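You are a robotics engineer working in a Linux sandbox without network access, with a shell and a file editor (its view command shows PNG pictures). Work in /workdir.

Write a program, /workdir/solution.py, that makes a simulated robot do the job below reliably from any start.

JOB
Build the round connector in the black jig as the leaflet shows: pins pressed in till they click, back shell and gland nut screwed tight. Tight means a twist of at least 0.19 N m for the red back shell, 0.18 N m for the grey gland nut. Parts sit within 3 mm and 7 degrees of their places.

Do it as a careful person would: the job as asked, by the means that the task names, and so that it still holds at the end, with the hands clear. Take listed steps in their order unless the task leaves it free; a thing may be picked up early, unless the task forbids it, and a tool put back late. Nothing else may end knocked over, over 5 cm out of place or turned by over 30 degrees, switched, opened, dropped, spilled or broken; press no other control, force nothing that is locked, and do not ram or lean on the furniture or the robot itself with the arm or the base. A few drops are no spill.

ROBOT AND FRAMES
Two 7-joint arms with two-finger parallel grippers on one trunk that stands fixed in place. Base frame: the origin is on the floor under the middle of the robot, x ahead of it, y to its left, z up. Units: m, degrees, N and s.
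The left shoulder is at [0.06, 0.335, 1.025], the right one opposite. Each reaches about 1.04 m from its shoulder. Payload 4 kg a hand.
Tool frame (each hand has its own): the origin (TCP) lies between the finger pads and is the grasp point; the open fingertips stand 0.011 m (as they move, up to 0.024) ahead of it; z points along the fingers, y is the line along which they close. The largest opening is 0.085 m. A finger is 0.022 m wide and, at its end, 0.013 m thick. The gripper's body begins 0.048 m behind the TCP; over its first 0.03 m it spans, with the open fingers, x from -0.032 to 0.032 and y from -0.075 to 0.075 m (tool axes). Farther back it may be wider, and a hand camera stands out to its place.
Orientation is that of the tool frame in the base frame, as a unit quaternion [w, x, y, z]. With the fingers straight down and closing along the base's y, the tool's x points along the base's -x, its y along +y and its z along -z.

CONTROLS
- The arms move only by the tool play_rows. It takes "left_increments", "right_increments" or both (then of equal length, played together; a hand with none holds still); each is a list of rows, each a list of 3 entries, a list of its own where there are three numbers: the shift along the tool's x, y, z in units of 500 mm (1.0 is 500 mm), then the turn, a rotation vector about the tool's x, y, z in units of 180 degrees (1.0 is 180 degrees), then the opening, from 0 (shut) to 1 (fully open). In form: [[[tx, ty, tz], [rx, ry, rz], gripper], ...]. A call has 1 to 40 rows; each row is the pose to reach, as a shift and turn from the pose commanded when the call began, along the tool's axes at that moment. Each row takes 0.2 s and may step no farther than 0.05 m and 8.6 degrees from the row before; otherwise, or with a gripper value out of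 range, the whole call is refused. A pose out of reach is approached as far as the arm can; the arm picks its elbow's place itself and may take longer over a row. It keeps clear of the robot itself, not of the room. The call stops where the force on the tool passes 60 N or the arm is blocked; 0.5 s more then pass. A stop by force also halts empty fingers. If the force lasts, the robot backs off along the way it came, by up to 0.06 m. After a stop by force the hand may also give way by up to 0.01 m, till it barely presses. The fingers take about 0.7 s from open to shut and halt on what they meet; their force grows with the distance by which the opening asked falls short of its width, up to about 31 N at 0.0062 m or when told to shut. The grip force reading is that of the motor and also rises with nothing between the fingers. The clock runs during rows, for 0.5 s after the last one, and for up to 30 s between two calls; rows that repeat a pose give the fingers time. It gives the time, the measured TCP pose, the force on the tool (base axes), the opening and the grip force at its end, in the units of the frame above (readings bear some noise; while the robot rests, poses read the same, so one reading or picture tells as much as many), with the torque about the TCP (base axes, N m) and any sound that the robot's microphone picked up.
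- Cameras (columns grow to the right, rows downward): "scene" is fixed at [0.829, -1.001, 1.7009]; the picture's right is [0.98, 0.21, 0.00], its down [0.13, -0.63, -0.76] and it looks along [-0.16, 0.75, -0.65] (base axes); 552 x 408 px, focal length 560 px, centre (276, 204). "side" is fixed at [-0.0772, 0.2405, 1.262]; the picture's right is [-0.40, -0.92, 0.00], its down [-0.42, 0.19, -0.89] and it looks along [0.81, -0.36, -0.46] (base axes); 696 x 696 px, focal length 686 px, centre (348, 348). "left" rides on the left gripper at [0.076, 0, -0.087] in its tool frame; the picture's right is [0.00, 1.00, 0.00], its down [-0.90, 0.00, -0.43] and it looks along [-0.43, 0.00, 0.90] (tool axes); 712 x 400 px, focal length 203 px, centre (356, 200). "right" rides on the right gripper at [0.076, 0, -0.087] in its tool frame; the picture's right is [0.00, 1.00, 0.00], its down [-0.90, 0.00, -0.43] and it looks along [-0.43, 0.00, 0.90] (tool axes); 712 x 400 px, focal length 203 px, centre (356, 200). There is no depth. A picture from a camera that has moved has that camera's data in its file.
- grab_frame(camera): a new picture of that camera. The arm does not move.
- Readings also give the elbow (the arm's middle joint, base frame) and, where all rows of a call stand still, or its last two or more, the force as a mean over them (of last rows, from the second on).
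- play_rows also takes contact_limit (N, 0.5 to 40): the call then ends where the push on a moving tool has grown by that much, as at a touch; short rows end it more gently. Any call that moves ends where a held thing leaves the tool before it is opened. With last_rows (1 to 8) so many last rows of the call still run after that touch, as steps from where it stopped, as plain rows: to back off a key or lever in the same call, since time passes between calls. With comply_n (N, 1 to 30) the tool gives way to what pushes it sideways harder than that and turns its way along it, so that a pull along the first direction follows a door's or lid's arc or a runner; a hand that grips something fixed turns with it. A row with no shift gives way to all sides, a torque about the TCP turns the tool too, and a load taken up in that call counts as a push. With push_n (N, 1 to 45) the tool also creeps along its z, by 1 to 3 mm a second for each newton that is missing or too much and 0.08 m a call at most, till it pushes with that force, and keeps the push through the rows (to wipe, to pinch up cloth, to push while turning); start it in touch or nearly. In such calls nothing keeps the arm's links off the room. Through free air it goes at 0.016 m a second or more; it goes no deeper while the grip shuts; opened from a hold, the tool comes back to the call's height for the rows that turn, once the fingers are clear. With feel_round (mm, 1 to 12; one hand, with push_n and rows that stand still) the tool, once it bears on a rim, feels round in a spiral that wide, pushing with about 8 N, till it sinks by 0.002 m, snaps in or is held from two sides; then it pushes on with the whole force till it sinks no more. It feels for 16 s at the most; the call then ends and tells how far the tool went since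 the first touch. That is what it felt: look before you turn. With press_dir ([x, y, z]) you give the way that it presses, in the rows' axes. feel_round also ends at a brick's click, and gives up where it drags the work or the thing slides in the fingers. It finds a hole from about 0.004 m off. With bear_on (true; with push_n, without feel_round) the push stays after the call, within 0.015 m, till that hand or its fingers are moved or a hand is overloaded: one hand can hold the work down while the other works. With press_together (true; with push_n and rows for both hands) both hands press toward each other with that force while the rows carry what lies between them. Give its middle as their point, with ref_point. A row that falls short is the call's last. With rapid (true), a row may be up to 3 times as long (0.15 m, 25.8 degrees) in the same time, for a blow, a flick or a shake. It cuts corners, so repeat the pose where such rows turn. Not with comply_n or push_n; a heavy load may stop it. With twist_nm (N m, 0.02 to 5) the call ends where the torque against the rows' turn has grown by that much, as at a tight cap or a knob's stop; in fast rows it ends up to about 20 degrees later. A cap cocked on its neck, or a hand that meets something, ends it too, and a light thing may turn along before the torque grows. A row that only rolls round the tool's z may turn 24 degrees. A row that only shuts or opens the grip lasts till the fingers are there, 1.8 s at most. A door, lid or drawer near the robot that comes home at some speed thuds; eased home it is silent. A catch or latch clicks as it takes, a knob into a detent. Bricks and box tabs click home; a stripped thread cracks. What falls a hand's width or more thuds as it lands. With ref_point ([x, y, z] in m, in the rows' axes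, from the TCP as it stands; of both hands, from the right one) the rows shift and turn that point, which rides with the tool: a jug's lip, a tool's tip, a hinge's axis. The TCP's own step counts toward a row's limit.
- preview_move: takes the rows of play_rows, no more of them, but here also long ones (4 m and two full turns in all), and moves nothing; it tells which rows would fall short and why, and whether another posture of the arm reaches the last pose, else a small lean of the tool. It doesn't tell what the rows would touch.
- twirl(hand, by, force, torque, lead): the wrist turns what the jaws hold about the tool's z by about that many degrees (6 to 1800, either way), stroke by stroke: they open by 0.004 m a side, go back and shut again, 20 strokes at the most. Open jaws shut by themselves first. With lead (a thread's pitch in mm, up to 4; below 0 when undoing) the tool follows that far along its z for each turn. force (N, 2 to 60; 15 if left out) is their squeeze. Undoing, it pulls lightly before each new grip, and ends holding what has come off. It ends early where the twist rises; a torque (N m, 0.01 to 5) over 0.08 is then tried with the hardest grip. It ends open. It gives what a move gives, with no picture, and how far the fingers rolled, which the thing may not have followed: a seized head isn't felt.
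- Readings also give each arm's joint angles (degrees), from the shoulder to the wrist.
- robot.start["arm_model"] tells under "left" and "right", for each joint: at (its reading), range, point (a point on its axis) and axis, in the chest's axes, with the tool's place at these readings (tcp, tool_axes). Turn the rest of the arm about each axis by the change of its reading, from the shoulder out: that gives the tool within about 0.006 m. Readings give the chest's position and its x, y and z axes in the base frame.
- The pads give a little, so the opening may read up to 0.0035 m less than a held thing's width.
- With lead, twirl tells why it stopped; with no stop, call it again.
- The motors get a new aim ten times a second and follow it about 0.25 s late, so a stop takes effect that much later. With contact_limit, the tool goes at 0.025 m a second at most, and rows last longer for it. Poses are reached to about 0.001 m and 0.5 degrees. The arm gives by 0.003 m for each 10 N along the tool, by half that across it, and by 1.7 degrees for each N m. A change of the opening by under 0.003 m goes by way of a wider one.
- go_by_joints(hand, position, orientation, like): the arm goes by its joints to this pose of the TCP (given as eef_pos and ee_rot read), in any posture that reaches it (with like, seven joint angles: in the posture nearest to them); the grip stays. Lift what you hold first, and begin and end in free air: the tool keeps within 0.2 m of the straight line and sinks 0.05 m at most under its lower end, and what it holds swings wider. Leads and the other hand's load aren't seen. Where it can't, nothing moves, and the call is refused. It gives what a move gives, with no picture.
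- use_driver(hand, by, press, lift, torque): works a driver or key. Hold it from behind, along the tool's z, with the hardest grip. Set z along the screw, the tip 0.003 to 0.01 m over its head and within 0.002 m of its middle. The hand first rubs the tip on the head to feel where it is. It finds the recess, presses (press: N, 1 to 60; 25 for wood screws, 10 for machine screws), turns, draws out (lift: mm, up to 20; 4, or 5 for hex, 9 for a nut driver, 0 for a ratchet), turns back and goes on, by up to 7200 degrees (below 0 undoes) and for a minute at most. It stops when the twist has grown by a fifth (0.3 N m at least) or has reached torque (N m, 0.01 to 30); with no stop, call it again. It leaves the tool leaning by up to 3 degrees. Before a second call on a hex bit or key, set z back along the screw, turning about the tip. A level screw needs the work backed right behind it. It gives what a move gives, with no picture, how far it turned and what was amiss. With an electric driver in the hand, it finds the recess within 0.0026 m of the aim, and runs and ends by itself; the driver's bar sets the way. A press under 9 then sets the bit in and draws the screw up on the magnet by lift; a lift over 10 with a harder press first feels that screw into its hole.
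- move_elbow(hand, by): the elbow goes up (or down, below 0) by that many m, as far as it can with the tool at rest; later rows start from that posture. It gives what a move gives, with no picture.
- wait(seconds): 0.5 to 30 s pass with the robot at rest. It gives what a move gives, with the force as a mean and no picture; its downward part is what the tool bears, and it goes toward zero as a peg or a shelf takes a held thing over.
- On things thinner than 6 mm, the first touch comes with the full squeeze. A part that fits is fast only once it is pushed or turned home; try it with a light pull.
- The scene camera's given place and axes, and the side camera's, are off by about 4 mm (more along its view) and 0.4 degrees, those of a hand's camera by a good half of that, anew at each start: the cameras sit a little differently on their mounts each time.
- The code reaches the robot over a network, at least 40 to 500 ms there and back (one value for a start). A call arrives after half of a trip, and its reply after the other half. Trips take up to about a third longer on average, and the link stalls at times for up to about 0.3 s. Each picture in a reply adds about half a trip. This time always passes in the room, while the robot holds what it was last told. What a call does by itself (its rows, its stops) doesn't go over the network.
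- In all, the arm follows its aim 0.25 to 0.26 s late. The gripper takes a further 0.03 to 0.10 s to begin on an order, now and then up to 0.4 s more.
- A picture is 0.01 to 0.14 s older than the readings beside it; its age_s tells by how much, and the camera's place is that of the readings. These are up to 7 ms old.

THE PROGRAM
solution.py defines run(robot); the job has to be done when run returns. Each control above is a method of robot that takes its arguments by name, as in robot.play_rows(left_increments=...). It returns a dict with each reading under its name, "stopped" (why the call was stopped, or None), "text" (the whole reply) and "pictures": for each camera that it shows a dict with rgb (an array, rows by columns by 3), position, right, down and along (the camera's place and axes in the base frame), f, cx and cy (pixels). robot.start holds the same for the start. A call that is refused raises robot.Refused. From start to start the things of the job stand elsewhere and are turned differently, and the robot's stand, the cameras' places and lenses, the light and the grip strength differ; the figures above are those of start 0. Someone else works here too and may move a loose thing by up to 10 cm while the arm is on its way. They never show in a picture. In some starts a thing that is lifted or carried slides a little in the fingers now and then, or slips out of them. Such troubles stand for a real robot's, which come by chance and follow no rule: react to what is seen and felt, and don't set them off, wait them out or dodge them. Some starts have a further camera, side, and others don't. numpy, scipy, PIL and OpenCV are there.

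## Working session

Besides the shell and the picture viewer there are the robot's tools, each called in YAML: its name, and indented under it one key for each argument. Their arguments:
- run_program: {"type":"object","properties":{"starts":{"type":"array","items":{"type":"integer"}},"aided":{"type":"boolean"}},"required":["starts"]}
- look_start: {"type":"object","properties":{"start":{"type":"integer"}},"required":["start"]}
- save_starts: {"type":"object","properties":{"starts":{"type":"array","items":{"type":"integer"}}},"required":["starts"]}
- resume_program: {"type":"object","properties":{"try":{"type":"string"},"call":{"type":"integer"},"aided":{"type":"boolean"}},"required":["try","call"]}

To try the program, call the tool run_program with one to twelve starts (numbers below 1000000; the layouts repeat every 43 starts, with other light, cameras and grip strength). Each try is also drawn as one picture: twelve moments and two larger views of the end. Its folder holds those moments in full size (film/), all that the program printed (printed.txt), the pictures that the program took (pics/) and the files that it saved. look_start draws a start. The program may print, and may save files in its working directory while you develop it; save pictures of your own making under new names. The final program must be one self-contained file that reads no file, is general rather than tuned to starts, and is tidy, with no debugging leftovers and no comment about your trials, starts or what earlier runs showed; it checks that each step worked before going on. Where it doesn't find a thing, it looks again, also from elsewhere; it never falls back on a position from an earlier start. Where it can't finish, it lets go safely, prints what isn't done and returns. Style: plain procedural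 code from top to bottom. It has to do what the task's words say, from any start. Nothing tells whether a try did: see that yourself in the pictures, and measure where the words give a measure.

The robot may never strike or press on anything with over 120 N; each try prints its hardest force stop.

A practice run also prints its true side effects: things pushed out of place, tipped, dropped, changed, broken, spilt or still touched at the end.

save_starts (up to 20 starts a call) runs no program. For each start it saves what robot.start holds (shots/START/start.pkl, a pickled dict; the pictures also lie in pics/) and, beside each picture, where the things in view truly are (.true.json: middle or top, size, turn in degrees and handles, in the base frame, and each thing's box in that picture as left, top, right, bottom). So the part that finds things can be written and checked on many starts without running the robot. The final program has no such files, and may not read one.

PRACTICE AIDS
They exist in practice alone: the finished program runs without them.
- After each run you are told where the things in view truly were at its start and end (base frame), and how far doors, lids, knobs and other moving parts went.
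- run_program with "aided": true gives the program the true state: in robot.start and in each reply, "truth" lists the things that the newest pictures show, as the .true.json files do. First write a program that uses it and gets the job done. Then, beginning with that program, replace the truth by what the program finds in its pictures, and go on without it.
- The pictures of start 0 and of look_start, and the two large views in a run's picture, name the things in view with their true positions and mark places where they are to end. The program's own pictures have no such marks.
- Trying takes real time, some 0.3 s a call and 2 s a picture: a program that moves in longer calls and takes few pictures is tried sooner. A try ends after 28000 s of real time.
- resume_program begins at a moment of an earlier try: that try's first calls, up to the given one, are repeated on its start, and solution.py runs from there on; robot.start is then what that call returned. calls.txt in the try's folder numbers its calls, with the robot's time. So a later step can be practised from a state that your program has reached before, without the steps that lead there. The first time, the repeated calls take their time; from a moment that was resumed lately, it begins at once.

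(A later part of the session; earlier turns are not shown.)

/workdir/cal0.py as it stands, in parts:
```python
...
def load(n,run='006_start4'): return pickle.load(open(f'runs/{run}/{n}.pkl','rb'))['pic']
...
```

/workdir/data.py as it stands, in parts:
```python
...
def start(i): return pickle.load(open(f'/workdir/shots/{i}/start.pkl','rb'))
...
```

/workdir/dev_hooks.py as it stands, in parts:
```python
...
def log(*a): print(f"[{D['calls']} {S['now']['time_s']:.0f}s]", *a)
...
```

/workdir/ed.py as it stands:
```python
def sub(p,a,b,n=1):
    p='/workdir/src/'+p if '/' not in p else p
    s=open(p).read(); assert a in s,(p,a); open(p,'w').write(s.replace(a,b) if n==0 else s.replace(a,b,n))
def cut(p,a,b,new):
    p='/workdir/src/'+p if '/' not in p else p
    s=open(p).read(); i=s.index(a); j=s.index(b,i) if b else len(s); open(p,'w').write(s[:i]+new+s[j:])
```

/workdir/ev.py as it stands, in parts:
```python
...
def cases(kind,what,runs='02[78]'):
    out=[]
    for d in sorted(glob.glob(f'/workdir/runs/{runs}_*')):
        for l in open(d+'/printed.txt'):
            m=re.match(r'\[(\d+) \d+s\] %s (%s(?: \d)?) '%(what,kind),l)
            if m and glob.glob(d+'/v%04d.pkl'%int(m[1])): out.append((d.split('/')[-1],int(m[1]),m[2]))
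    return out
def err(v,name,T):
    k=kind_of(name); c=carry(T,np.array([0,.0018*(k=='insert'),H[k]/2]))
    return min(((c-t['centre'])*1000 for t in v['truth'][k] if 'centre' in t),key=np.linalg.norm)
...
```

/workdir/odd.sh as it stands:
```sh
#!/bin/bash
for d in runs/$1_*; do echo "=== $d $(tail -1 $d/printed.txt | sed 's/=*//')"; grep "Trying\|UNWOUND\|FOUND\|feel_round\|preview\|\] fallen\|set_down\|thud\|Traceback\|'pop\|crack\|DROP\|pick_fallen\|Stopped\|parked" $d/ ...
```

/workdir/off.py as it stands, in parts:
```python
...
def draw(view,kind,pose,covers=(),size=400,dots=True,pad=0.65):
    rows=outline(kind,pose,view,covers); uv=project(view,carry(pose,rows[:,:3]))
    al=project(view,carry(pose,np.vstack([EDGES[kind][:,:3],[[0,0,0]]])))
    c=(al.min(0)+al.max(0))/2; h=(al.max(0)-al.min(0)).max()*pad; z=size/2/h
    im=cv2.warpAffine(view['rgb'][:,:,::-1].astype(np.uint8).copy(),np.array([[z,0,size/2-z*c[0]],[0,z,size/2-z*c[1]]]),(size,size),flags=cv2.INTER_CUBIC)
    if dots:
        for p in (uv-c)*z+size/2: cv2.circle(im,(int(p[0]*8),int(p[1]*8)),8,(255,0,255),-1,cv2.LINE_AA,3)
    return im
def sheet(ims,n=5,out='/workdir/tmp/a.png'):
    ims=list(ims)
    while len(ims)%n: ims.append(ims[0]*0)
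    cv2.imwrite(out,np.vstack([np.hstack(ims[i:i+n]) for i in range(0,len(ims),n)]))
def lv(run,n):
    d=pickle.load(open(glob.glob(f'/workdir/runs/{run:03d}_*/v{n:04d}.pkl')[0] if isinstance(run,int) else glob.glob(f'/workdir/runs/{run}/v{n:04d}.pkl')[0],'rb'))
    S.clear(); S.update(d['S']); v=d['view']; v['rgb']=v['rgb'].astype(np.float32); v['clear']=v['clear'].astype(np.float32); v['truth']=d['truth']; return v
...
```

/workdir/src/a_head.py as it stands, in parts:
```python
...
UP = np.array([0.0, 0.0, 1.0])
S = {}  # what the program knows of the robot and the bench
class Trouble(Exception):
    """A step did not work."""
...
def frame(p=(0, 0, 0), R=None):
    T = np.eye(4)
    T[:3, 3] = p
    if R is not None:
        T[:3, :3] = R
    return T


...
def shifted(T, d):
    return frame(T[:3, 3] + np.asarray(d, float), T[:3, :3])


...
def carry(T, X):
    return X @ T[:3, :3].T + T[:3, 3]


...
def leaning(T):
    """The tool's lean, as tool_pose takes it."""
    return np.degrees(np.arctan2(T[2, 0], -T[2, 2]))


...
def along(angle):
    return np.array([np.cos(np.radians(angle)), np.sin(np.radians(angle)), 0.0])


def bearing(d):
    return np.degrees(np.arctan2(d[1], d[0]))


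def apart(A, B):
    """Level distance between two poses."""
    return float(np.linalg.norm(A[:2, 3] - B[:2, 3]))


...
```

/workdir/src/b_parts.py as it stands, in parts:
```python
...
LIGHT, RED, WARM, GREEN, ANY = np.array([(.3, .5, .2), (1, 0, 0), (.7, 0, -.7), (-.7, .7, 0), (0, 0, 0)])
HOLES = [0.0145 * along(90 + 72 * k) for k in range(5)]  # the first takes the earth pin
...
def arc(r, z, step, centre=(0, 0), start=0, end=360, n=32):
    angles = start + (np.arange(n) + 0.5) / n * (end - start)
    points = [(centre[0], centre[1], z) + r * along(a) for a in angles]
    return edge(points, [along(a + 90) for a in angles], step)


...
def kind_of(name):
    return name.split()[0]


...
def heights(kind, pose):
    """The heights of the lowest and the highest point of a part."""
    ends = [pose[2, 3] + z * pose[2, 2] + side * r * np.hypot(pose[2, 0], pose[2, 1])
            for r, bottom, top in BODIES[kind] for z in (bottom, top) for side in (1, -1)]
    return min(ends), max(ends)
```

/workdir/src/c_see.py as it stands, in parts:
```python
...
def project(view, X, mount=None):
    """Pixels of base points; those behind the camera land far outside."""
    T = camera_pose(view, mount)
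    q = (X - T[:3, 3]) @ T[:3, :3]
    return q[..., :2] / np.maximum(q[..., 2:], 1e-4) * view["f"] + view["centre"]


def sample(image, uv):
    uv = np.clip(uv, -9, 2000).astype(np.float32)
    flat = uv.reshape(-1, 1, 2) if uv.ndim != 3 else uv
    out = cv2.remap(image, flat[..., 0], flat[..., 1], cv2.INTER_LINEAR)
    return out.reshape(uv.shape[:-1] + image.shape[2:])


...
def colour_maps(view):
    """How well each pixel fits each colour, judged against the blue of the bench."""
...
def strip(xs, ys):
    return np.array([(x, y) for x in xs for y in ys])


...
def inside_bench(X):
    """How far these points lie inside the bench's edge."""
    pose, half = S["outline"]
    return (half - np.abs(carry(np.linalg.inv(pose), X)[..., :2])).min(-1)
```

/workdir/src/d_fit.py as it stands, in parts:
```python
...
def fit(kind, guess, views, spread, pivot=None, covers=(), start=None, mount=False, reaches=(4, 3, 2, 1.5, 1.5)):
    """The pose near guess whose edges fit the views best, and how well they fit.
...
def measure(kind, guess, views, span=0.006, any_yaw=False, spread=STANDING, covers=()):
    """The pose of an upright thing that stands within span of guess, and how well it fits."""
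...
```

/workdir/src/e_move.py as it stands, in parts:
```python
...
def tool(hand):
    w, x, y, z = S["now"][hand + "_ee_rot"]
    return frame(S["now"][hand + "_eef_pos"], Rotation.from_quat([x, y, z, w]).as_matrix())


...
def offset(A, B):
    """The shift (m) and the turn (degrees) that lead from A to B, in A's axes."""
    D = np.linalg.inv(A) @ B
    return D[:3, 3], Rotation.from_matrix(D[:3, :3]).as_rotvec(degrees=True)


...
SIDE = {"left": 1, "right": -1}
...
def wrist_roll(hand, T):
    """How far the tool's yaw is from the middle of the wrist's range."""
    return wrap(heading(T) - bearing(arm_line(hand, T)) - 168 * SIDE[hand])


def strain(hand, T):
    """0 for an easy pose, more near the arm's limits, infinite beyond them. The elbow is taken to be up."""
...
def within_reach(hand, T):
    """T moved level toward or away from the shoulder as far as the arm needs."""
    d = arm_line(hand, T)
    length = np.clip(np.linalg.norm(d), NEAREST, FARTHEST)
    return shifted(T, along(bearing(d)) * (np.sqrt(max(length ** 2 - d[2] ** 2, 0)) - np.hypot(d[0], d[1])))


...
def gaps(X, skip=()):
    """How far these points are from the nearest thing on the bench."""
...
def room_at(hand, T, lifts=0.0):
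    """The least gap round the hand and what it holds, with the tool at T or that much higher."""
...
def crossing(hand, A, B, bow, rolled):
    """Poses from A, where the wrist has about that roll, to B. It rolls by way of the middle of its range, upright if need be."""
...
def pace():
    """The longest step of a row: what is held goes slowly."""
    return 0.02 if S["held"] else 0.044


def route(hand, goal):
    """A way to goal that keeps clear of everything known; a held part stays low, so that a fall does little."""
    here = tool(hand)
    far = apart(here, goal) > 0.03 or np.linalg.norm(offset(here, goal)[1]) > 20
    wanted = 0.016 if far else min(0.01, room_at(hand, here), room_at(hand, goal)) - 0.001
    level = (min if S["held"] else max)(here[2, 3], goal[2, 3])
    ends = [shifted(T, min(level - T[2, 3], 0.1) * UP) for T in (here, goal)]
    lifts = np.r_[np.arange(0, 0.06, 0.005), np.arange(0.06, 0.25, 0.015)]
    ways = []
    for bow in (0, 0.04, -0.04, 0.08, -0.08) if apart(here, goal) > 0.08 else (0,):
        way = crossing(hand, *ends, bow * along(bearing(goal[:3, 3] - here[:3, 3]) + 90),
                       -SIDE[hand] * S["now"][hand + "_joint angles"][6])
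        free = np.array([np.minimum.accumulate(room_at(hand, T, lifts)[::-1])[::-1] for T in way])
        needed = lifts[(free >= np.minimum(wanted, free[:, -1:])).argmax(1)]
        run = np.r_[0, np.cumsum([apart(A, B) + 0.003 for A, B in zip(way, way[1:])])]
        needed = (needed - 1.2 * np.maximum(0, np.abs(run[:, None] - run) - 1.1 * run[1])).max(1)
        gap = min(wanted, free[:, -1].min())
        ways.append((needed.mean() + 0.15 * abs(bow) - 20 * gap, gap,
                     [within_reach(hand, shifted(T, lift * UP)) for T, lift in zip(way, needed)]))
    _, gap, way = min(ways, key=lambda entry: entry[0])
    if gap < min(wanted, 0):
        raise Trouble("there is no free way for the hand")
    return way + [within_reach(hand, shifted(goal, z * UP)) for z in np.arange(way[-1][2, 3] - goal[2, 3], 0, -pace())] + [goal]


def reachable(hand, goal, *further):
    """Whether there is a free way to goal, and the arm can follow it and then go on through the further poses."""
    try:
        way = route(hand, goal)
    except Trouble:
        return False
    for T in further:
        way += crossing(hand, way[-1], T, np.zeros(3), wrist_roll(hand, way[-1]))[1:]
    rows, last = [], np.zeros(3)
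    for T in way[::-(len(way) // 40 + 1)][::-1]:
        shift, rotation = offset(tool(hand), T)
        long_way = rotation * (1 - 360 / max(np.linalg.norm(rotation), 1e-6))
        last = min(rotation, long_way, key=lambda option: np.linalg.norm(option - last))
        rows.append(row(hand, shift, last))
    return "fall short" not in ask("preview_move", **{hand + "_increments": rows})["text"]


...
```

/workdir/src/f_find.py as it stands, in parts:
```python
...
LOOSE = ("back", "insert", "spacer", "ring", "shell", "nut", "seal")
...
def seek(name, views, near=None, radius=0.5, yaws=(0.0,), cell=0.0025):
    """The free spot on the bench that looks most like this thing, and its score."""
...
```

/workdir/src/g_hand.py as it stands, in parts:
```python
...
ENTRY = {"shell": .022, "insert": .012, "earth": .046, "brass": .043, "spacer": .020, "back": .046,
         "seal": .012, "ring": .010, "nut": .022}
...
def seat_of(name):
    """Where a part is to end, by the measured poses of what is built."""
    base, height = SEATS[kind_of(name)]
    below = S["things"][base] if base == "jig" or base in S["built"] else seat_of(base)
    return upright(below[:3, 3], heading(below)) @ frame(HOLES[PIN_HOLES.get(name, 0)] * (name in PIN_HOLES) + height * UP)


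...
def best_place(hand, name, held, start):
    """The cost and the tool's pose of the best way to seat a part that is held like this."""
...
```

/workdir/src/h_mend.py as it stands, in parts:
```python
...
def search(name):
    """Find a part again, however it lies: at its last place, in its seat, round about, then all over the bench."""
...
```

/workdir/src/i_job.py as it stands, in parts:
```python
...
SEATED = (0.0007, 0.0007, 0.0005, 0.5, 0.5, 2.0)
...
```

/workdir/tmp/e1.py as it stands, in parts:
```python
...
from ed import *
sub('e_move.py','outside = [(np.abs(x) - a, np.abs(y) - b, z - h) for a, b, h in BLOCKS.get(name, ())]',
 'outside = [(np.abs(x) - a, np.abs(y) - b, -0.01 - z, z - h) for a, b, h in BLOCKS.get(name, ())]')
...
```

```bash
cd /workdir; for d in runs/029_*; do echo "== $d"; grep "DROP\|FOUND\|Trying\|Stopped" $d/printed.txt | grep -v "forced drop" | python -c "
import sys,re
out=''
for l in sys.stdin:
    l=l.strip()
    if 'DROP' in l:
        m=re.search(r'DROP (\w+) (\d+) (\d+) .* (h .*)',l); out+='\n'+' '.join(m.groups())
    elif 'FOUND ran' in l: out+=' RAN'+l.split('ran')[1]
    elif 'FOUND' in l: out+=' t'+re.search(r' t([\d.]+)\)',l)[1].split('.')[0]
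    else: out+=' | '+l[:70].replace('Trying again: ','')
print(out.strip())"; done
```

```text
== runs/029_start24
insert 1 11 h 20 jig 122 edge 59 t0 RAN 0 edge 60
spacer 12 13 h 95 jig 1 edge 173 t0 RAN 0 edge 173
back 7 17 h 46 jig 104 edge 80 t0 RAN 9 edge 81
seal 12 18 h 117 jig 59 edge 133 t0 RAN 28 edge 109
nut 9 21 h 65 jig 111 edge 63 t0 RAN 32 edge 89
== runs/029_start25
shell 15 22 h 47 jig 306 edge 72 t90 RAN 48 edge 55 t0
insert 21 29 h 56 jig 57 edge 117 t180 RAN 88 edge 30 t180 t90 t0
spacer 19 20 h 17 jig 134 edge 106 t0 RAN 2 edge 105
back 5 19 h 41 jig 119 edge 79 t0 RAN 6 edge 82 | the arm was stopped on its way: stopped in row 11 (right t0
seal 14 18 h 125 jig 25 edge 163 t90 RAN 205 edge 131 t0
ring 1 20 h 21 jig 107 edge 83 t0 RAN 6 edge 87
nut 12 14 h 17 jig 129 edge 89 t0 RAN 20 edge 108
== runs/029_start26
shell 8 19 h 45 jig 155 edge 204 t90 RAN 51 edge 172 t180 | there is no free spot for the shell t180 | there is no free spot for the shell t180 | there is no free spot for the shell t180 | there is no free spot for the shell t180 | there is no free spot for the shell t180 | there is no free spot for the shell t180 | the arm was stopped on its way: stopped in row 24 (left  | Stopped, as the shell could not be fitted. Not fitted: shell, insert,
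== runs/029_start27
shell 8 14 h 51 jig 48 edge 129 | Stopped, as the shell is nowhere to be seen. Not fitted: shell, insert
== runs/029_start28
shell 17 21 h 50 jig 14 edge 167 t26 RAN 14 edge 162 t0
spacer 3 16 h 20 jig 147 edge 92 t0 RAN 3 edge 89
back 7 19 h 20 jig 135 edge 131 t0 RAN 1 edge 132
seal 3 20 h 20 jig 94 edge 189 t0 RAN 4 edge 185
ring 14 22 h 105 jig 85 edge 247 t0 RAN 9 edge 239
== runs/029_start29
shell 6 14 h 50 jig 80 edge 118 | Stopped, as the shell is nowhere to be seen. Not fitted: shell, insert
== runs/029_start30
shell 4 10 h 48 jig 79 edge 149 t0 RAN 13 edge 153
insert 13 19 h 51 jig 76 edge 151 t0 RAN 9 edge 144
back 11 21 h 17 jig 113 edge 80 t0 RAN 50 edge 121
seal 4 19 h 40 jig 101 edge 248 t0 RAN 5 edge 244
ring 11 23 h 52 jig 97 edge 75 t0 RAN 4 edge 75
nut 8 26 h 17 jig 165 edge 56 t0 RAN 15 edge 45
== runs/029_start31
shell 14 27 h 50 jig 80 edge 121 t180 RAN 84 edge 125 t90 t0
insert 8 16 h 34 jig 106 edge 155 t0 RAN 5 edge 155 | the insert slipped out of the fingers t0
spacer 8 25 h 30 jig 192 edge 178 t0 RAN 5 edge 175
seal 10 23 h 31 jig 118 edge 220 t90 RAN 28 edge 196 t0
ring 7 22 h 19 jig 138 edge 74 t0 RAN 4 edge 74
nut 5 13 h 17 jig 236 edge 148 t0 RAN 12 edge 161
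== runs/029_start32
shell 2 12 h 35 jig 117 edge 108 t0 RAN 17 edge 121
spacer 11 12 h 96 jig 1 edge 174 t0 RAN 0 edge 173
back 13 31 h 17 jig 134 edge 277 t0 RAN 53 edge 277
seal 6 7 h 17 jig 155 edge 120 t0 RAN 0 edge 120
ring 2 27 h 16 jig 305 edge 87 t0 RAN 8 edge 94
nut 1 24 h 17 jig 234 edge 167 t0 RAN 18 edge 184
== runs/029_start33
shell 2 10 h 40 jig 99 edge 164 t0 RAN 20 edge 176
insert 17 20 h 60 jig 14 edge 169 t1 RAN 2 edge 168
spacer 10 18 h 63 jig 82 edge 156 t0 RAN 54 edge 121
seal 10 11 h 17 jig 152 edge 118 t0 RAN 2 edge 120
ring 1 18 h 17 jig 139 edge 290 t0 RAN 2 edge 292
nut 15 19 h 141 jig 27 edge 195 t0 RAN 125 edge 258
```

```bash
cd /workdir && cat runs/029_start26/printed.txt | sed -e "s/; the commanded pose is now the measured one//; s/stopped in row [0-9]* ([a-z]* hand): //" | cut -c1-220 | sed -n '/FORCED/,$p' | grep -v "checkpoint\|=====\|examined" | head -70
```

```text
[30 81s] FORCED DROP shell 8 19 (524.8 243.9 784.4 y-57.6 t0.1) h 45 jig 155 edge 204
Trying again: forced drop
[32 85s] MISHAP {'shell': [{'centre': [0.492, 0.254, 0.772], 'yaw': -68.0, 'tilt': 71, 'foot_top_z': [0.725, 0.818]}]}
[51 123s] fallen shell (474.6 248.4 771.8 y-160.3 t95.8) q 0.35 colour 0.58 ERR [ 0.8 -0.4 -2.1] tilt 71 dyaw -92.3
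[51 123s] FOUND shell (474.5 248.5 769.7 y-165.1 t90.0) ERR [ 0.8 -0.6 -2.3] tilt 71 dyaw -97.1
[51 123s] FOUND ran 51 edge 172
[51 123s] options shell [(2.2, 'l', -40, 0.06), (2.3, 'l', -30, 0.06), (2.6, 'l', -20, 0.06), (3.0, 'l', -10, 0.06)]
[51 123s] options shell [(1.3, 'l', -10, 0.06), (1.3, 'l', 0, 0.06), (1.4, 'l', -20, 0.06), (1.6, 'l', -30, 0.06)]
[57 164s] picked shell [-18.21   0.07  27.97] axis [43.67 -0.18]
[57 164s] pick_fallen shell True left cost 2.2 yaw -165 lean -40 w 0.06 slide 0 left 0.4 [] [156. -81. 110.  62.  42. 104. -49.]
[60 172s] play_rows {'stopped': 'TOUCH z781.5'} [-0.1, -0.8, -0.4] w 0.0536
[62 174s] set_down shell (497.5 280.0 739.7 y67.5 t0.0) lean 50
[64 178s] look_for shell False (497.5 280.0 739.7 y67.5 t0.0) q 0.4
[64 178s]        ERR [-0.5  2.  -0.3] tilt 180 dyaw -69.5
[80 218s] fallen shell (499.1 276.1 779.7 y-42.8 t175.0) q 0.45 colour 0.87 ERR [ 0.5 -0.4  1.8] tilt 180 dyaw -179.8
[80 218s] FOUND shell (497.8 277.9 777.5 y-42.7 t180.0) ERR [-0.2 -0.1 -0.5] tilt 180 dyaw -179.7
[80 218s] options shell []
[80 218s] options shell [(1.8, 'l', -10, 0.06), (2.1, 'l', -10, 0.06), (2.1, 'l', -20, 0.06), (3.4, 'l', -20, 0.06)]
[90 262s] picked shell [ -4.55  -0.05 -12.16] axis [9.93 0.11]
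[90 262s] pick_fallen shell True left cost 1.8 yaw -133 lean -10 w 0.06 slide 0 left 0.3 [] [141. -68. 107. 102.  60.  69. -99.]
[91 262s] preview left hand would fall short: row 11, 12, 13, 14, 15, 16, 17, 18, 19, 20, 21, 22, 23 (row 11: joint 1 at its end (1 is at the shoulder); short by 0.009 
Trying again: there is no free spot for the shell
[91 262s] MISHAP {'shell': [{'centre': [0.497, 0.278, 0.779], 'yaw': 137.0, 'tilt': 180, 'foot_top_z': [0.76, 0.798]}]}
[93 270s] play_rows {'stopped': 'TOUCH z764.9'} [-0.7, 0.1, 1.0] w 0.06
[104 290s] fallen shell (500.6 277.8 779.6 y47.3 t175.2) q 0.46 colour 0.83 ERR [ 0.1 -0.6  1.7] tilt 180 dyaw -89.7
[112 335s] FOUND shell (498.7 278.2 777.5 y47.0 t180.0) ERR [-0.3 -0.8 -0.5] tilt 180 dyaw -90.0
[112 335s] options shell []
[112 335s] options shell [(2.1, 'l', -10, 0.06), (3.6, 'l', -20, 0.06), (3.8, 'l', -10, 0.06), (4.2, 'l', -20, 0.06)]
[119 356s] picked shell [ -4.06   0.05 -11.85] axis [ 9.76 -0.12]
[119 356s] pick_fallen shell True left cost 2.1 yaw 47 lean -10 w 0.06 slide 0 left 0.3 [] [146. -77.  93. 114.  87.  88.  53.]
[120 356s] preview left hand would fall short: row 16, 17, 18, 19, 20, 21, 22, 23, 24 (row 16: joint 1 at its end (1 is at the shoulder); short by 0.01 m and 7.0 degrees
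Trying again: there is no free spot for the shell
[120 356s] MISHAP {'shell': [{'centre': [0.499, 0.278, 0.779], 'yaw': 137.0, 'tilt': 180, 'foot_top_z': [0.76, 0.798]}]}
[122 366s] play_rows {'stopped': 'TOUCH z765.1'} [-1.8, -1.3, -0.4] w 0.06
[133 385s] fallen shell (499.3 280.4 779.0 y-43.0 t176.2) q 0.46 colour 0.89 ERR [-0.1  0.2  1.1] tilt 180 dyaw -180.0
[141 430s] FOUND shell (498.7 278.7 777.5 y-42.1 t180.0) ERR [-0.3 -0.3 -0.5] tilt 180 dyaw -179.1
[141 430s] options shell []
[141 430s] options shell [(3.8, 'l', -10, 0.06), (4.1, 'l', -10, 0.06), (4.2, 'l', -20, 0.06), (6.5, 'l', -20, 0.06)]
[150 452s] picked shell [ -4.46  -0.03 -11.46] axis [9.97 0.06]
[150 452s] pick_fallen shell True left cost 3.8 yaw -132 lean -10 w 0.06 slide 0 left 0.4 [] [147. -55. 126. 101.  43.  55. -86.]
[151 452s] preview left hand would fall short: row 12, 13, 14, 15, 16, 17, 18, 19, 20, 21, 22, 23, 24 (row 12: joint 1 at its end (1 is at the shoulder); short by 0.017 
Trying again: there is no free spot for the shell
[151 452s] MISHAP {'shell': [{'centre': [0.499, 0.279, 0.779], 'yaw': 137.0, 'tilt': 180, 'foot_top_z': [0.76, 0.798]}]}
[153 460s] play_rows {'stopped': 'TOUCH z765.1'} [-0.3, 0.3, -1.2] w 0.0599
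[164 480s] fallen shell (500.8 278.3 779.6 y-42.2 t176.1) q 0.48 colour 0.88 ERR [ 0.6 -1.   1.7] tilt 180 dyaw -179.2
[172 524s] FOUND shell (498.9 278.8 777.5 y-42.3 t180.0) ERR [-0.1 -1.2 -0.5] tilt 180 dyaw -179.3
[172 524s] options shell []
[172 524s] options shell [(4.1, 'l', -10, 0.06), (5.8, 'l', -10, 0.06), (6.2, 'l', -20, 0.06), (6.3, 'l', -20, 0.06)]
[183 548s] picked shell [ -3.71   0.02 -12.  ] axis [10.02 -0.05]
[183 548s] pick_fallen shell True left cost 4.1 yaw 48 lean -10 w 0.06 slide 0 left 1.1 [] [147. -69. 101. 114.  83.  78.  53.]
[184 548s] preview left hand would fall short: row 16, 17, 18, 19, 20, 21, 22, 23, 24 (row 16: joint 1 at its end (1 is at the shoulder); short by 0.011 m and 11.0 degre
Trying again: there is no free spot for the shell
[184 548s] MISHAP {'shell': [{'centre': [0.499, 0.28, 0.779], 'yaw': 137.0, 'tilt': 180, 'foot_top_z': [0.76, 0.798]}]}
[186 556s] play_rows {'stopped': 'TOUCH z764.9'} [0.0, -0.5, -0.2] w 0.0599
[197 575s] fallen shell (501.1 277.3 779.7 y-42.5 t175.5) q 0.47 colour 0.88 ERR [ 0.9 -0.9  1.8] tilt 180 dyaw -179.5
[205 620s] FOUND shell (499.4 278.0 777.5 y-42.6 t180.0) ERR [ 0.4 -1.  -0.5] tilt 180 dyaw -179.6
[205 620s] options shell []
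[205 620s] options shell [(5.8, 'l', -10, 0.06), (6.1, 'l', -10, 0.06), (6.2, 'l', -20, 0.06), (6.8, 'l', -20, 0.06)]
[213 640s] picked shell [ -4.22   0.11 -11.51] axis [ 9.7  -0.24]
[213 640s] pick_fallen shell True left cost 5.8 yaw -133 lean -10 w 0.06 slide 0 left 0.2 [] [150. -52. 132. 101.  37.  51. -80.]
[214 640s] preview left hand would fall short: row 11, 12, 13, 14, 15, 16, 17, 18, 19, 20, 21, 22, 23 (row 11: joint 1 at its end (1 is at the shoulder); short by 0.009 
Trying again: there is no free spot for the shell
[214 640s] MISHAP {'shell': [{'centre': [0.5, 0.278, 0.779], 'yaw': 138.0, 'tilt': 180, 'foot_top_z': [0.76, 0.798]}]}
[216 648s] play_rows {'stopped': 'TOUCH z765.3'} [-0.4, -0.3, 0.3] w 0.0596
[227 668s] fallen shell (499.3 280.0 779.0 y-42.6 t176.0) q 0.47 colour 0.88 ERR [-0.4 -0.3  1. ] tilt 180 dyaw 179.4
[235 713s] FOUND shell (499.2 278.0 777.5 y-42.8 t180.0) ERR [-0.8 -1.  -0.5] tilt 180 dyaw 179.2
[235 713s] options shell []
[235 713s] options shell [(6.1, 'l', -10, 0.06), (6.7, 'l', -20, 0.06), (7.7, 'l', -10, 0.06), (7.8, 'l', -10, 0.06)]
[246 737s] picked shell [ -4.84  -0.   -12.31] axis [10.07  0.01]
[246 737s] pick_fallen shell True left cost 6.1 yaw 47 lean -10 w 0.06 slide 0 left 0.3 [] [148. -68. 102. 114.  82.  76.  54.]
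```

```bash
cd /workdir && cat runs/029_start25/printed.txt | sed -e "s/; the commanded pose is now the measured one//; s/stopped in row [0-9]* ([a-z]* hand): //" | cut -c1-220 | sed -n '/FORCED DROP insert/,/checkpoint brass 1/p' | grep -v "checkpoint\|=====" | head -70
```

```text
[106 299s] FORCED DROP insert 21 29 (625.6 -48.4 796.0 y1.7 t0.0) h 56 jig 57 edge 117
Trying again: forced drop
[108 304s] MISHAP {'insert': [{'centre': [0.568, -0.116, 0.753], 'yaw': -33.0, 'tilt': 180, 'foot_top_z': [0.74, 0.766]}]}
[119 327s] fallen insert (675.9 -29.7 773.1 y120.6 t94.5) q 0.20 colour 0.00 ERR [114.3  75.   17.9] tilt 180 dyaw 153.6
[119 327s] examined [679.35 -28.48 782.51] 0.0
[135 390s] fallen insert (568.9 -115.0 766.5 y149.9 t178.6) q 0.58 colour 0.63 ERR [-0.3 -0.3  0.4] tilt 180 dyaw -177.1
[135 390s] examined [ 568.69 -115.18  760.49] 0.58
[135 390s] FOUND insert (568.6 -115.1 765.3 y147.9 t180.0) ERR [-0.4 -0.7 -0.7] tilt 180 dyaw -179.1
[135 390s] FOUND ran 88 edge 30
[135 390s] options insert []
[135 390s] options insert [(3.6, 'r', -10, 0.045), (3.7, 'r', -20, 0.045), (3.8, 'r', -10, 0.045), (3.8, 'l', -40, 0.045)]
[146 443s] picked insert [-2.77  0.04  0.61] axis [ 9.68 -0.15]
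[146 443s] pick_fallen insert True right cost 3.6 yaw 103 lean -10 w 0.045 slide 0 left 0.8 [] [ 17.  49.   0.  84. -14.  47. -85.]
[150 464s] play_rows {'stopped': 'TOUCH z777.5'} [-0.6, -0.4, 1.7] w 0.0453
[152 467s] set_down insert (691.7 -168.9 758.8 y-100.0 t90.0) lean 80
[160 488s] fallen insert (694.5 -117.8 766.1 y-63.1 t179.1) q 0.60 colour 0.49 ERR [-0.1 -0.   0.1] tilt 180 dyaw 178.9
[160 488s] examined [ 693.89 -156.33  758.76] 0.6
[160 488s] FOUND insert (694.4 -117.7 765.3 y-62.7 t180.0) ERR [ 0.   0.1 -0.7] tilt 180 dyaw 179.3
[160 488s] options insert []
[160 488s] options insert [(1.5, 'r', -20, 0.045), (1.6, 'r', -20, 0.045), (1.7, 'r', -20, 0.045), (1.9, 'r', -40, 0.045)]
[170 534s] picked insert [-4.71 -0.03  0.79] axis [19.55  0.1 ]
[170 534s] pick_fallen insert True right cost 1.5 yaw 87 lean -20 w 0.045 slide 0 left 1.6 [] [   0.   62.  -22.   60.   -0.   55. -102.]
[174 553s] play_rows {'stopped': 'TOUCH z767.5'} [-0.8, -0.5, -0.3] w 0.0452
[176 556s] set_down insert (716.7 -168.9 758.8 y80.0 t90.0) lean 70
[184 576s] fallen insert (722.1 -144.0 763.1 y83.9 t85.1) q 0.39 colour 0.48 ERR [-0.4 -0.7  1.3] tilt 90 dyaw 93.9
[184 576s] examined [ 718.89 -156.33  758.76] 0.39
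[192 624s] FOUND insert (722.9 -144.0 758.8 y80.1 t90.0) ERR [ 0.1 -0.5 -4.1] tilt 90 dyaw 90.1
[192 624s] options insert [(1.5, 'r', -20, 0.045), (1.6, 'r', 50, 0.045), (2.0, 'r', -10, 0.045), (2.3, 'r', -40, 0.045)]
[192 624s] options insert [(0.0, 'r', 0, 0.045), (0.1, 'r', 10, 0.045), (0.2, 'r', -10, 0.045), (0.3, 'r', 20, 0.045)]
[203 654s] picked insert [-16.68   0.06  21.8 ] axis [53.8  -0.19]
[203 654s] pick_fallen insert True right cost 1.5 yaw 80 lean -20 w 0.045 slide 0 left 0.5 [] [  -5.   63.  -24.   57.    3.   56. -108.]
[207 674s] play_rows {'stopped': 'TOUCH z763.9'} [-1.1, 0.0, 0.8] w 0.0448
[209 677s] set_down insert (718.9 -181.3 739.8 y-71.3 t0.0) lean 70
[211 681s] look_for insert True (718.3 -185.4 739.8 y-71.6 t0.0) q 0.64
[211 681s]        ERR [ 0.   0.1 -0.2] tilt 180 dyaw -179.6
[211 681s] FOUND insert (718.3 -185.4 739.8 y-71.6 t0.0) ERR [ 0.   0.1 -0.2] tilt 180 dyaw -179.6
[211 681s] choose insert right (718.3 -185.4 777.6 y-150.0 t180.0) False
[213 686s] look_for insert True (718.4 -185.5 739.8 y-71.8 t0.0) q 0.63
[213 686s]        ERR [ 0.1  0.  -0.2] tilt 180 dyaw -179.8
[213 686s] choose insert right (718.4 -185.5 777.6 y-150.0 t180.0) False
[220 698s] picked insert [ 0.11  0.15 37.44] axis [-0.24 -0.42]
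[221 698s] held insert q 0.61 [-0.58  0.37 37.11] axis [-0.17 -0.42] w 0.0453
[221 698s]        ERR [-0.2 -0.5  0.1] tilt 180 dyaw 179.9
[223 703s] held insert q 0.55 [-0.69  0.37 37.1 ] axis [-0.05 -0.4 ] w 0.0453
[223 703s]        ERR [-0.2 -0.9  0.2] tilt 179 dyaw 179.3
[229 712s] play_rows {'stopped': 'TOUCH z807.1'} [-1.0, -0.8, -0.2] w 0.0453
[229 712s] set_in insert [-0.41  0.09  0.23]
[234 720s] play_rows {'stopped': 'TOUCH z819.8'} [-0.7, -0.6, 0.0] w 0.0002
[234 720s] touch insert proud 0.4
[235 722s] play_rows {'push': "{'push_n': 8} z819.8"} [-2.6, -2.1, 8.9] w 0.0002
[238 725s] seated insert q 0.55 off [-0.08  0.44 -0.07] ERR [ 0.5 -0.7 -0.3] tilt 180 dyaw -179.1
[238 725s] choose earth right (536.4 69.3 823.5 y-90.0 t172.0) False
[240 730s] look_for earth True (537.8 69.1 743.8 y132.0 t0.0) q 0.8
[240 730s]        ERR [ 0.8 -0.9 -0.2] tilt 0 dyaw -0.0
[240 730s] choose earth right (538.3 67.2 823.5 y-75.0 t172.0) False
[249 747s] picked earth [-9.11 -0.18 79.44] axis [8.05 0.17]
[250 747s] held earth q 0.73 [-8.42 -0.33 79.76] axis [8.04 0.22] w 0.0112
[250 747s]        ERR [-0.1 -0.4 -0.2] tilt 1 dyaw -0.0
[252 752s] held earth q 0.74 [-8.36 -0.31 79.83] axis [8.11 0.22] w 0.0112
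[252 752s]        ERR [-0.2 -0.4 -0.5] tilt 1 dyaw -0.0
[258 762s] set_in earth [ 0.81 -0.94 13.33]
[264 772s] play_rows {'stopped': 'TOUCH z839.8'} [-0.1, 0.1, 0.7] w 0.0
[264 772s] touch earth proud 0.4
[265 774s] play_rows {'push': "{'push_n': 8} z839.6"} [-1.6, -0.8, 8.6] w 0.0
[268 780s] play_rows {'stopped': 'TOUCH z839.8'} [0.6, -0.9, 0.2] w 0.0
[268 780s] touch earth proud 0.4
[269 781s] play_rows {'push': "{'push_n': 16} z839.5"} [-3.3, -0.4, 15.5] w 0.0
[274 789s] play_rows {'stopped': 'TOUCH z839.8'} [0.0, 0.6, 1.1] w 0.0
[274 789s] touch earth proud 0.4
[275 791s] play_rows {'push': "{'push_n': 25} z839.6"} [-4.4, -2.8, 23.1] w 0.0
```

```bash
cd /workdir && cp -r src tmp/src_029 && python - <<'E'
from ed import *
cut('e_move.py','def route(hand, goal):','def reachable(','''def raised(hand, way, wanted):
    """A way lifted as far as it takes to keep the wanted gap, and the gap that it does keep."""
    lifts = np.r_[np.arange(0, 0.06, 0.005), np.arange(0.06, 0.25, 0.015)]
    free = np.array([np.minimum.accumulate(room_at(hand, T, lifts)[::-1])[::-1] for T in way])
    needed = lifts[(free >= np.minimum(wanted, free[:, -1:])).argmax(1)]
    run = np.r_[0, np.cumsum([apart(A, B) + 0.003 for A, B in zip(way, way[1:])])]
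    needed = (needed - 1.2 * np.maximum(0, np.abs(run[:, None] - run) - 1.1 * np.diff(run).max())).max(1)
    return [within_reach(hand, shifted(T, lift * UP)) for T, lift in zip(way, needed)], min(wanted, free[:, -1].min())


def drawback(way):
    """What speaks against a way: its length and height, and how near the bench's edge a held part would end if it fell."""
    X, held = np.array([T[:3, 3] for T in way]), S["held"]
    if not held:
        return X[:, 2].mean() + 0.2 * np.linalg.norm(np.diff(X[:, :2], axis=0), axis=1).sum()
    fall = np.array([[max(heights(kind_of(held["name"]), T @ held["pose"])[0] - S["bench"] - 0.01, 0)] for T in way])
    outward = (X - S["things"]["jig"][:3, 3]) * (1, 1, 0)
    end = X + 1.5 * fall * outward / (np.linalg.norm(outward, axis=1, keepdims=True) + 0.01)
    return 0.01 * (np.exp(-np.maximum(inside_bench(end), 0) / (fall[:, 0] + 0.012)) + 2 * fall[:, 0] + 0.015).sum()


def route(hand, goal):
    """A way to goal that keeps clear of everything known.

    So that a fall does little, a held part stays low and may come at the jig from a side where the bench is wide.
    """
    here, held, jig = tool(hand), S["held"], S["things"].get("jig", goal)
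    far = apart(here, goal) > 0.03 or np.linalg.norm(offset(here, goal)[1]) > 20
    wanted = (0.011 if held else 0.016) if far else min(0.01, room_at(hand, here), room_at(hand, goal)) - 0.001
    level = (min if held else max)(here[2, 3], goal[2, 3])
    A, B = (shifted(T, min(level - T[2, 3], 0.1) * UP) for T in (here, goal))
    gates, ways = [], []
    if held and held["name"] in LOOSE and apart(goal, jig) < 0.05 < apart(here, goal):
        gates = [shifted(B, 0.12 * along(side)) for side in range(0, 360, 30)]
    for gate in [B] + [gate for gate in gates if strain(hand, gate) < 1]:
        across = along(bearing(gate[:3, 3] - A[:3, 3]) + 90)
        for bow in (0, 0.07, -0.07, 0.035, -0.035)[:1 if apart(A, gate) < 0.08 else 5 if gate is B else 3]:
            way = crossing(hand, A, gate, bow * across, -SIDE[hand] * S["now"][hand + "_joint angles"][6])
            if gate is not B:
                way += crossing(hand, gate, B, np.zeros(3), wrist_roll(hand, gate))[1:]
            ways.append(raised(hand, way, wanted))
    way, gap = min(ways, key=lambda entry: drawback(entry[0]) - 20 * entry[1])
    if gap < min(wanted, 0):
        raise Trouble("there is no free way for the hand")
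    return way + [within_reach(hand, shifted(goal, z * UP)) for z in np.arange(way[-1][2, 3] - goal[2, 3], 0, -pace())] + [goal]


''')
E
cat > t.py <<'E'
from ev import *
ims=[]
def plan(way,old):
    c=S['things']['jig'][:2,3]; im=np.full((400,400,3),40,np.uint8); px=lambda p:(int(200-(p[1]-c[1])*600),int(200-(p[0]-c[0])*600))
    g=np.arange(400); X=np.stack(np.broadcast_arrays(c[0]-(g[:,None]-200)/600,c[1]-(g[None]-200)/600,S['bench']+.004),-1)
    im[inside_bench(X)>0]=(200,150,100); im[gaps(X,(S['held']['name'],))<0]=(60,60,60)
    for w,col in ((old,(0,0,255)),(way,(255,255,255))):
        for T in w:
            P=T@S['held']['pose']; cv2.circle(im,px(P[:3,3]),max(1,int((P[2,3]-S['bench'])*60)),col,1)
    cv2.putText(im,S['held']['name']+' %.1f>%.1f'%(drawback(old)*100,drawback(way)*100),(5,15),0,.5,(0,255,255)); return im
ns={}
for f in sorted(glob.glob('/workdir/tmp/src_029/[a-i]_*.py')): exec(open(f).read(),ns)
ns['S']=S
for kind,k in (('shell',6),('insert',2),('back',2),('seal',2)):
    seen=set()
    for r,n,name in cases(kind,'held','028'):
        if r in seen or len(seen)>=k: continue
        v=lv(r,n); hand=S['held']['hand']
        if hand!=S['builder'] or abs(leaning(tool(hand)))>5: continue
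        seen.add(r); T=best_place(hand,name,S['held']['pose'],tool(hand))[1]; goal=shifted(T,(ENTRY[kind]+.0145)*UP)
        t=time.time(); way=route(hand,goal); dt=time.time()-t; old=ns['route'](hand,goal)
        print(r,kind,len(old),len(way),'%.1fs'%dt,[int(((T@S['held']['pose'])[2,3]-S['bench'])*1e3) for T in way])
        ims.append(plan(way,old))
sheet(ims,4)
E
python t.py
```

```text
028_start10 shell 26 26 5.9s [19, 19, 19, 19, 19, 19, 19, 19, 19, 19, 19, 19, 24, 34, 44, 44, 44, 44, 44, 44, 44, 44, 44, 44, 44, 40]
028_start12 shell 23 23 3.6s [18, 18, 18, 18, 33, 50, 68, 68, 76, 93, 93, 93, 93, 93, 93, 93, 78, 63, 44, 43, 43, 43, 40]
028_start13 shell 11 13 3.4s [20, 20, 20, 20, 30, 45, 45, 45, 45, 45, 45, 45, 40]
028_start19 shell 17 19 3.5s [19, 19, 19, 19, 19, 19, 19, 19, 19, 19, 24, 44, 44, 44, 44, 44, 44, 44, 40]
028_start20 shell 26 32 3.9s [20, 20, 20, 20, 20, 20, 20, 20, 20, 20, 20, 20, 20, 20, 20, 20, 20, 20, 20, 20, 20, 20, 20, 20, 40, 45, 45, 45, 45, 45, 45, 40]
028_start21 shell 17 17 5.0s [20, 20, 20, 20, 20, 20, 20, 35, 40, 45, 45, 45, 45, 45, 45, 45, 40]
028_start10 insert 16 17 4.7s [20, 20, 20, 20, 20, 20, 20, 20, 20, 20, 35, 45, 55, 55, 55, 55, 56]
028_start12 insert 11 12 1.2s [19, 19, 19, 19, 24, 41, 44, 54, 54, 54, 54, 56]
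028_start10 back 21 21 6.1s [20, 20, 20, 20, 20, 20, 20, 20, 20, 20, 20, 23, 40, 49, 73, 95, 95, 95, 95, 95, 90]
028_start12 back 22 21 4.2s [20, 20, 20, 20, 38, 60, 60, 65, 65, 65, 65, 65, 65, 65, 80, 95, 95, 95, 95, 95, 90]
028_start10 seal 12 15 4.0s [20, 20, 20, 20, 29, 50, 50, 50, 72, 100, 125, 125, 125, 125, 120]
028_start12 seal 15 14 2.0s [19, 19, 19, 26, 44, 44, 44, 72, 99, 124, 124, 124, 124, 120]
```

View /workdir/tmp/a.png

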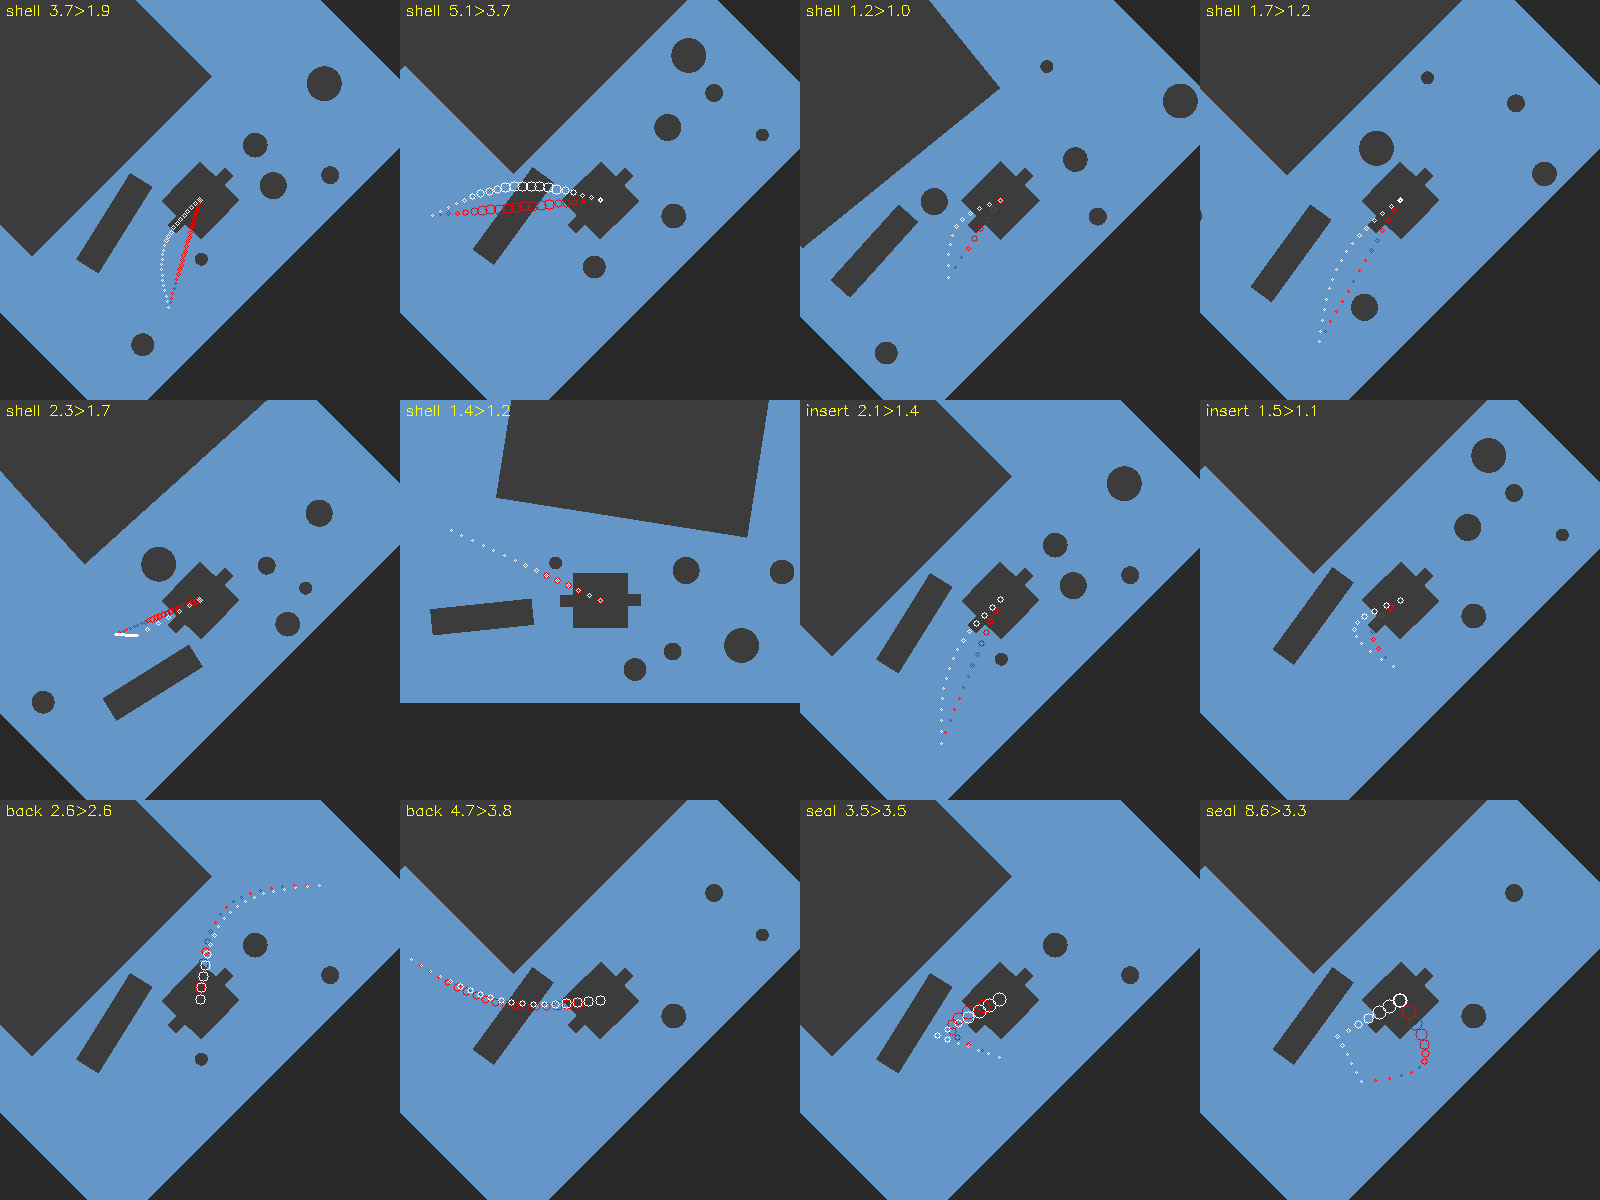

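```bash
cd /workdir && cat > t.py <<'E'
import pickle,glob,numpy as np
np.set_printoptions(precision=0,suppress=True,linewidth=200)
J={'left':[],'right':[]}
for f in glob.glob('runs/02[78]_*/v*.pkl')[::2]:
    s=pickle.load(open(f,'rb'))['S']; h=s['busy']
    if h: J[h].append(s['now'][h+'_joint angles'])
for h in J: print(h,len(J[h])); print(np.percentile(J[h],[0,1,5,50,95,99,100],axis=0))
d=pickle.load(open(glob.glob('shots/*/start.pkl')[0],'rb')); print([j['range'] for j in d['arm_model']['left']['joints']] if 'joints' in d['arm_model']['left'] else d['arm_model']['left'])
E
python t.py; cat > t2.py <<'E'
from ev import *
def mark(pose,v,pts,col):
    return float(sample(colour_maps(v)[col],project(v,carry(pose,pts))).mean())
ring=arc(.0057,.026,ANY,HOLES[0])[:,:3]; dot=arc(.0008,.026,ANY,(-.0214,-.0214),n=8)[:,:3]
for kind,pts,col in (('insert',ring,'green'),('shell',dot,'yellow')):
  for what in ('look_for','seated'):
    out=[]
    for r,n,name in cases(kind,what,'02[789]'):
        v=lv(r,n); T=S['things'][name] if what=='look_for' else seat_of(name)
        if what=='look_for':
            spot=seek(name,[v],T,0.015,cell=0.0015)[0]; pose,q=measure(kind,frame(np.r_[spot[:2,3],S['bench']]),[v],any_yaw=True)
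        else: pose,q=fit(kind,T,[v],SEATED)
        if np.linalg.norm(err(v,name,pose))<8: out.append((round(mark(pose,v,pts,col),2),round(float(q),2),v['truth'][kind][0]['tilt']))
    print(kind,what,len(out),sorted(out)[:14])
E
python t2.py
```

```text
left 334
[[ -24.   15.  -62.   15.  -36.   20. -114.]
 [ -21.   23.  -56.   17.  -32.   23.  -97.]
 [ -11.   29.  -45.   33.  -25.   36.  -74.]
 [  24.   52.  -10.   65.    7.   65.   21.]
 [  46.   69.   29.  113.   39.   86.  102.]
 [  61.   75.   37.  124.   46.   98.  122.]
 [  67.   79.   41.  131.   56.  103.  132.]]
right 359
[[ -46.   17.  -68.   12.  -59.   14. -140.]
 [ -35.   18.  -51.   19.  -28.   24. -103.]
 [ -14.   24.  -44.   34.  -17.   35.  -84.]
 [  20.   48.  -11.   69.   10.   64.   12.]
 [  45.   68.   17.  119.   36.   81.   92.]
 [  56.   75.   30.  132.   42.   93.  112.]
 [  59.   82.   65.  138.   61.  101.  125.]]
{'at': [30.81, 39.47, -6.05, 42.54, 3.83, 98.15, 145.01], 'range': [[-175.0, 175.0], [-126.0, 126.0], [-175.0, 175.0], [2.0, 145.0], [-175.0, 175.0], [-117.0, 117.0], [-175.0, 175.0]], 'point': [[0.06, 0.33, -0.1284], [0.0628, 0.3346, 0.0], [0.1809, 0.2716, 0.1624], [0.292, 0.1979, 0.3253], [0.4575, 0.0746, 0.3552], [0.5434, 0.0144, 0.3702], [0.5431, 0.0142, 0.2027]], 'axis': [[0.0, 0.0, -1.0], [0.5121, 0.8589, 0.0], [0.5459, -0.3255, 0.772], [0.5792, 0.8124, -0.067], [0.8115, -0.5669, 0.1415], [0.5728, 0.8197, -0.0009], [-0.0008, -0.0006, -1.0]], 'slides': [False, False, False, False, False, False, False], 'tcp': [0.543, 0.0141, 0.0607], 'tool_axes': [[-1.0, -0.0008, 0.0008], [-0.0008, 1.0, -0.0006], [-0.0008, -0.0006, -1.0]]}
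insert look_for 52 [(0.0, 0.61, 8), (0.0, 0.63, 180), (0.0, 0.64, 180), (0.0, 0.71, 0), (0.0, 0.71, 0), (0.0, 0.72, 0), (0.0, 0.73, 0), (0.0, 0.73, 0), (0.0, 0.74, 0), (0.0, 0.74, 0), (0.0, 0.75, 0), (0.0, 0.75, 0), (0.0, 0.76, 0), (0.0, 0.76, 0)]
insert seated 30 [(0.0, 0.55, 180), (0.0, 0.76, 0), (0.0, 0.78, 0), (0.0, 0.8, 0), (0.0, 0.8, 0), (0.0, 0.8, 0), (0.0, 0.81, 0), (0.0, 0.81, 0), (0.0, 0.82, 0), (0.0, 0.82, 0), (0.0, 0.82, 0), (0.0, 0.83, 0), (0.0, 0.83, 0), (0.0, 0.83, 0)]
shell look_for 53 [(0.0, 0.4, 180), (0.0, 0.55, 6), (0.0, 0.64, 0), (0.0, 0.67, 0), (0.0, 0.68, 0), (0.0, 0.69, 0), (0.0, 0.72, 0), (0.0, 0.72, 0), (0.0, 0.72, 0), (0.0, 0.72, 0), (0.0, 0.72, 0), (0.0, 0.72, 0), (0.0, 0.75, 0), (0.0, 0.75, 0)]
shell seated 30 [(0.0, 0.62, 0), (0.0, 0.66, 0), (0.0, 0.69, 0), (0.0, 0.71, 0), (0.0, 0.72, 0), (0.0, 0.73, 0), (0.0, 0.76, 0), (0.0, 0.78, 0), (0.0, 0.79, 0), (0.0, 0.79, 0), (0.0, 0.8, 0), (0.0, 0.82, 0), (0.01, 0.79, 0), (0.08, 0.77, 0)]
```

```bash
cd /workdir && cat > t2.py <<'E'
from ev import *
ims=[]
ring=arc(.0057,.026,ANY,HOLES[0])[:,:3]; body=arc(.003,.026,ANY)[:,:3]; dot=arc(.0008,.026,ANY,(-.0214,-.0214),n=8)[:,:3]
cs=cases('insert','seated','02[789]')
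for r,n,name in cs:
    v=lv(r,n); pose=fit('insert',seat_of(name),[v],SEATED)[0]
    a=sample(v['rgb'],project(v,carry(pose,ring))).mean(0); b=sample(v['rgb'],project(v,carry(pose,body))).mean(0)
    d=np.log(a/b); print(r,a.round(),b.round(),'%.2f'%(d[1]-d[0]),v['truth']['insert'][0]['tilt']) if len(ims)<6 or r.endswith('25') else None
    if len(ims)<6 or r.endswith('25'): ims.append(draw(v,'insert',pose,size=200,dots=False))
for r,n,name in cases('shell','seated','02[789]')[:7]:
    v=lv(r,n); ims.append(draw(v,'shell',fit('shell',seat_of(name),[v],SEATED)[0],size=200,dots=False))
sheet(ims,7)
E
python t2.py
```

```text
027_start0 [110.  98.  63.] [172.  88.  62.] 0.55 0
027_start1 [119. 108.  63.] [204.  95.  46.] 0.67 0
027_start11 [106.  97.  64.] [176.  93.  66.] 0.55 0
027_start14 [102.  91.  57.] [174.  83.  53.] 0.62 0
027_start15 [107.  91.  55.] [170.  76.  36.] 0.63 0
027_start16 [127. 103.  64.] [197.  91.  47.] 0.56 0
029_start25 [235. 119.  73.] [246. 124.  75.] -0.00 180
```

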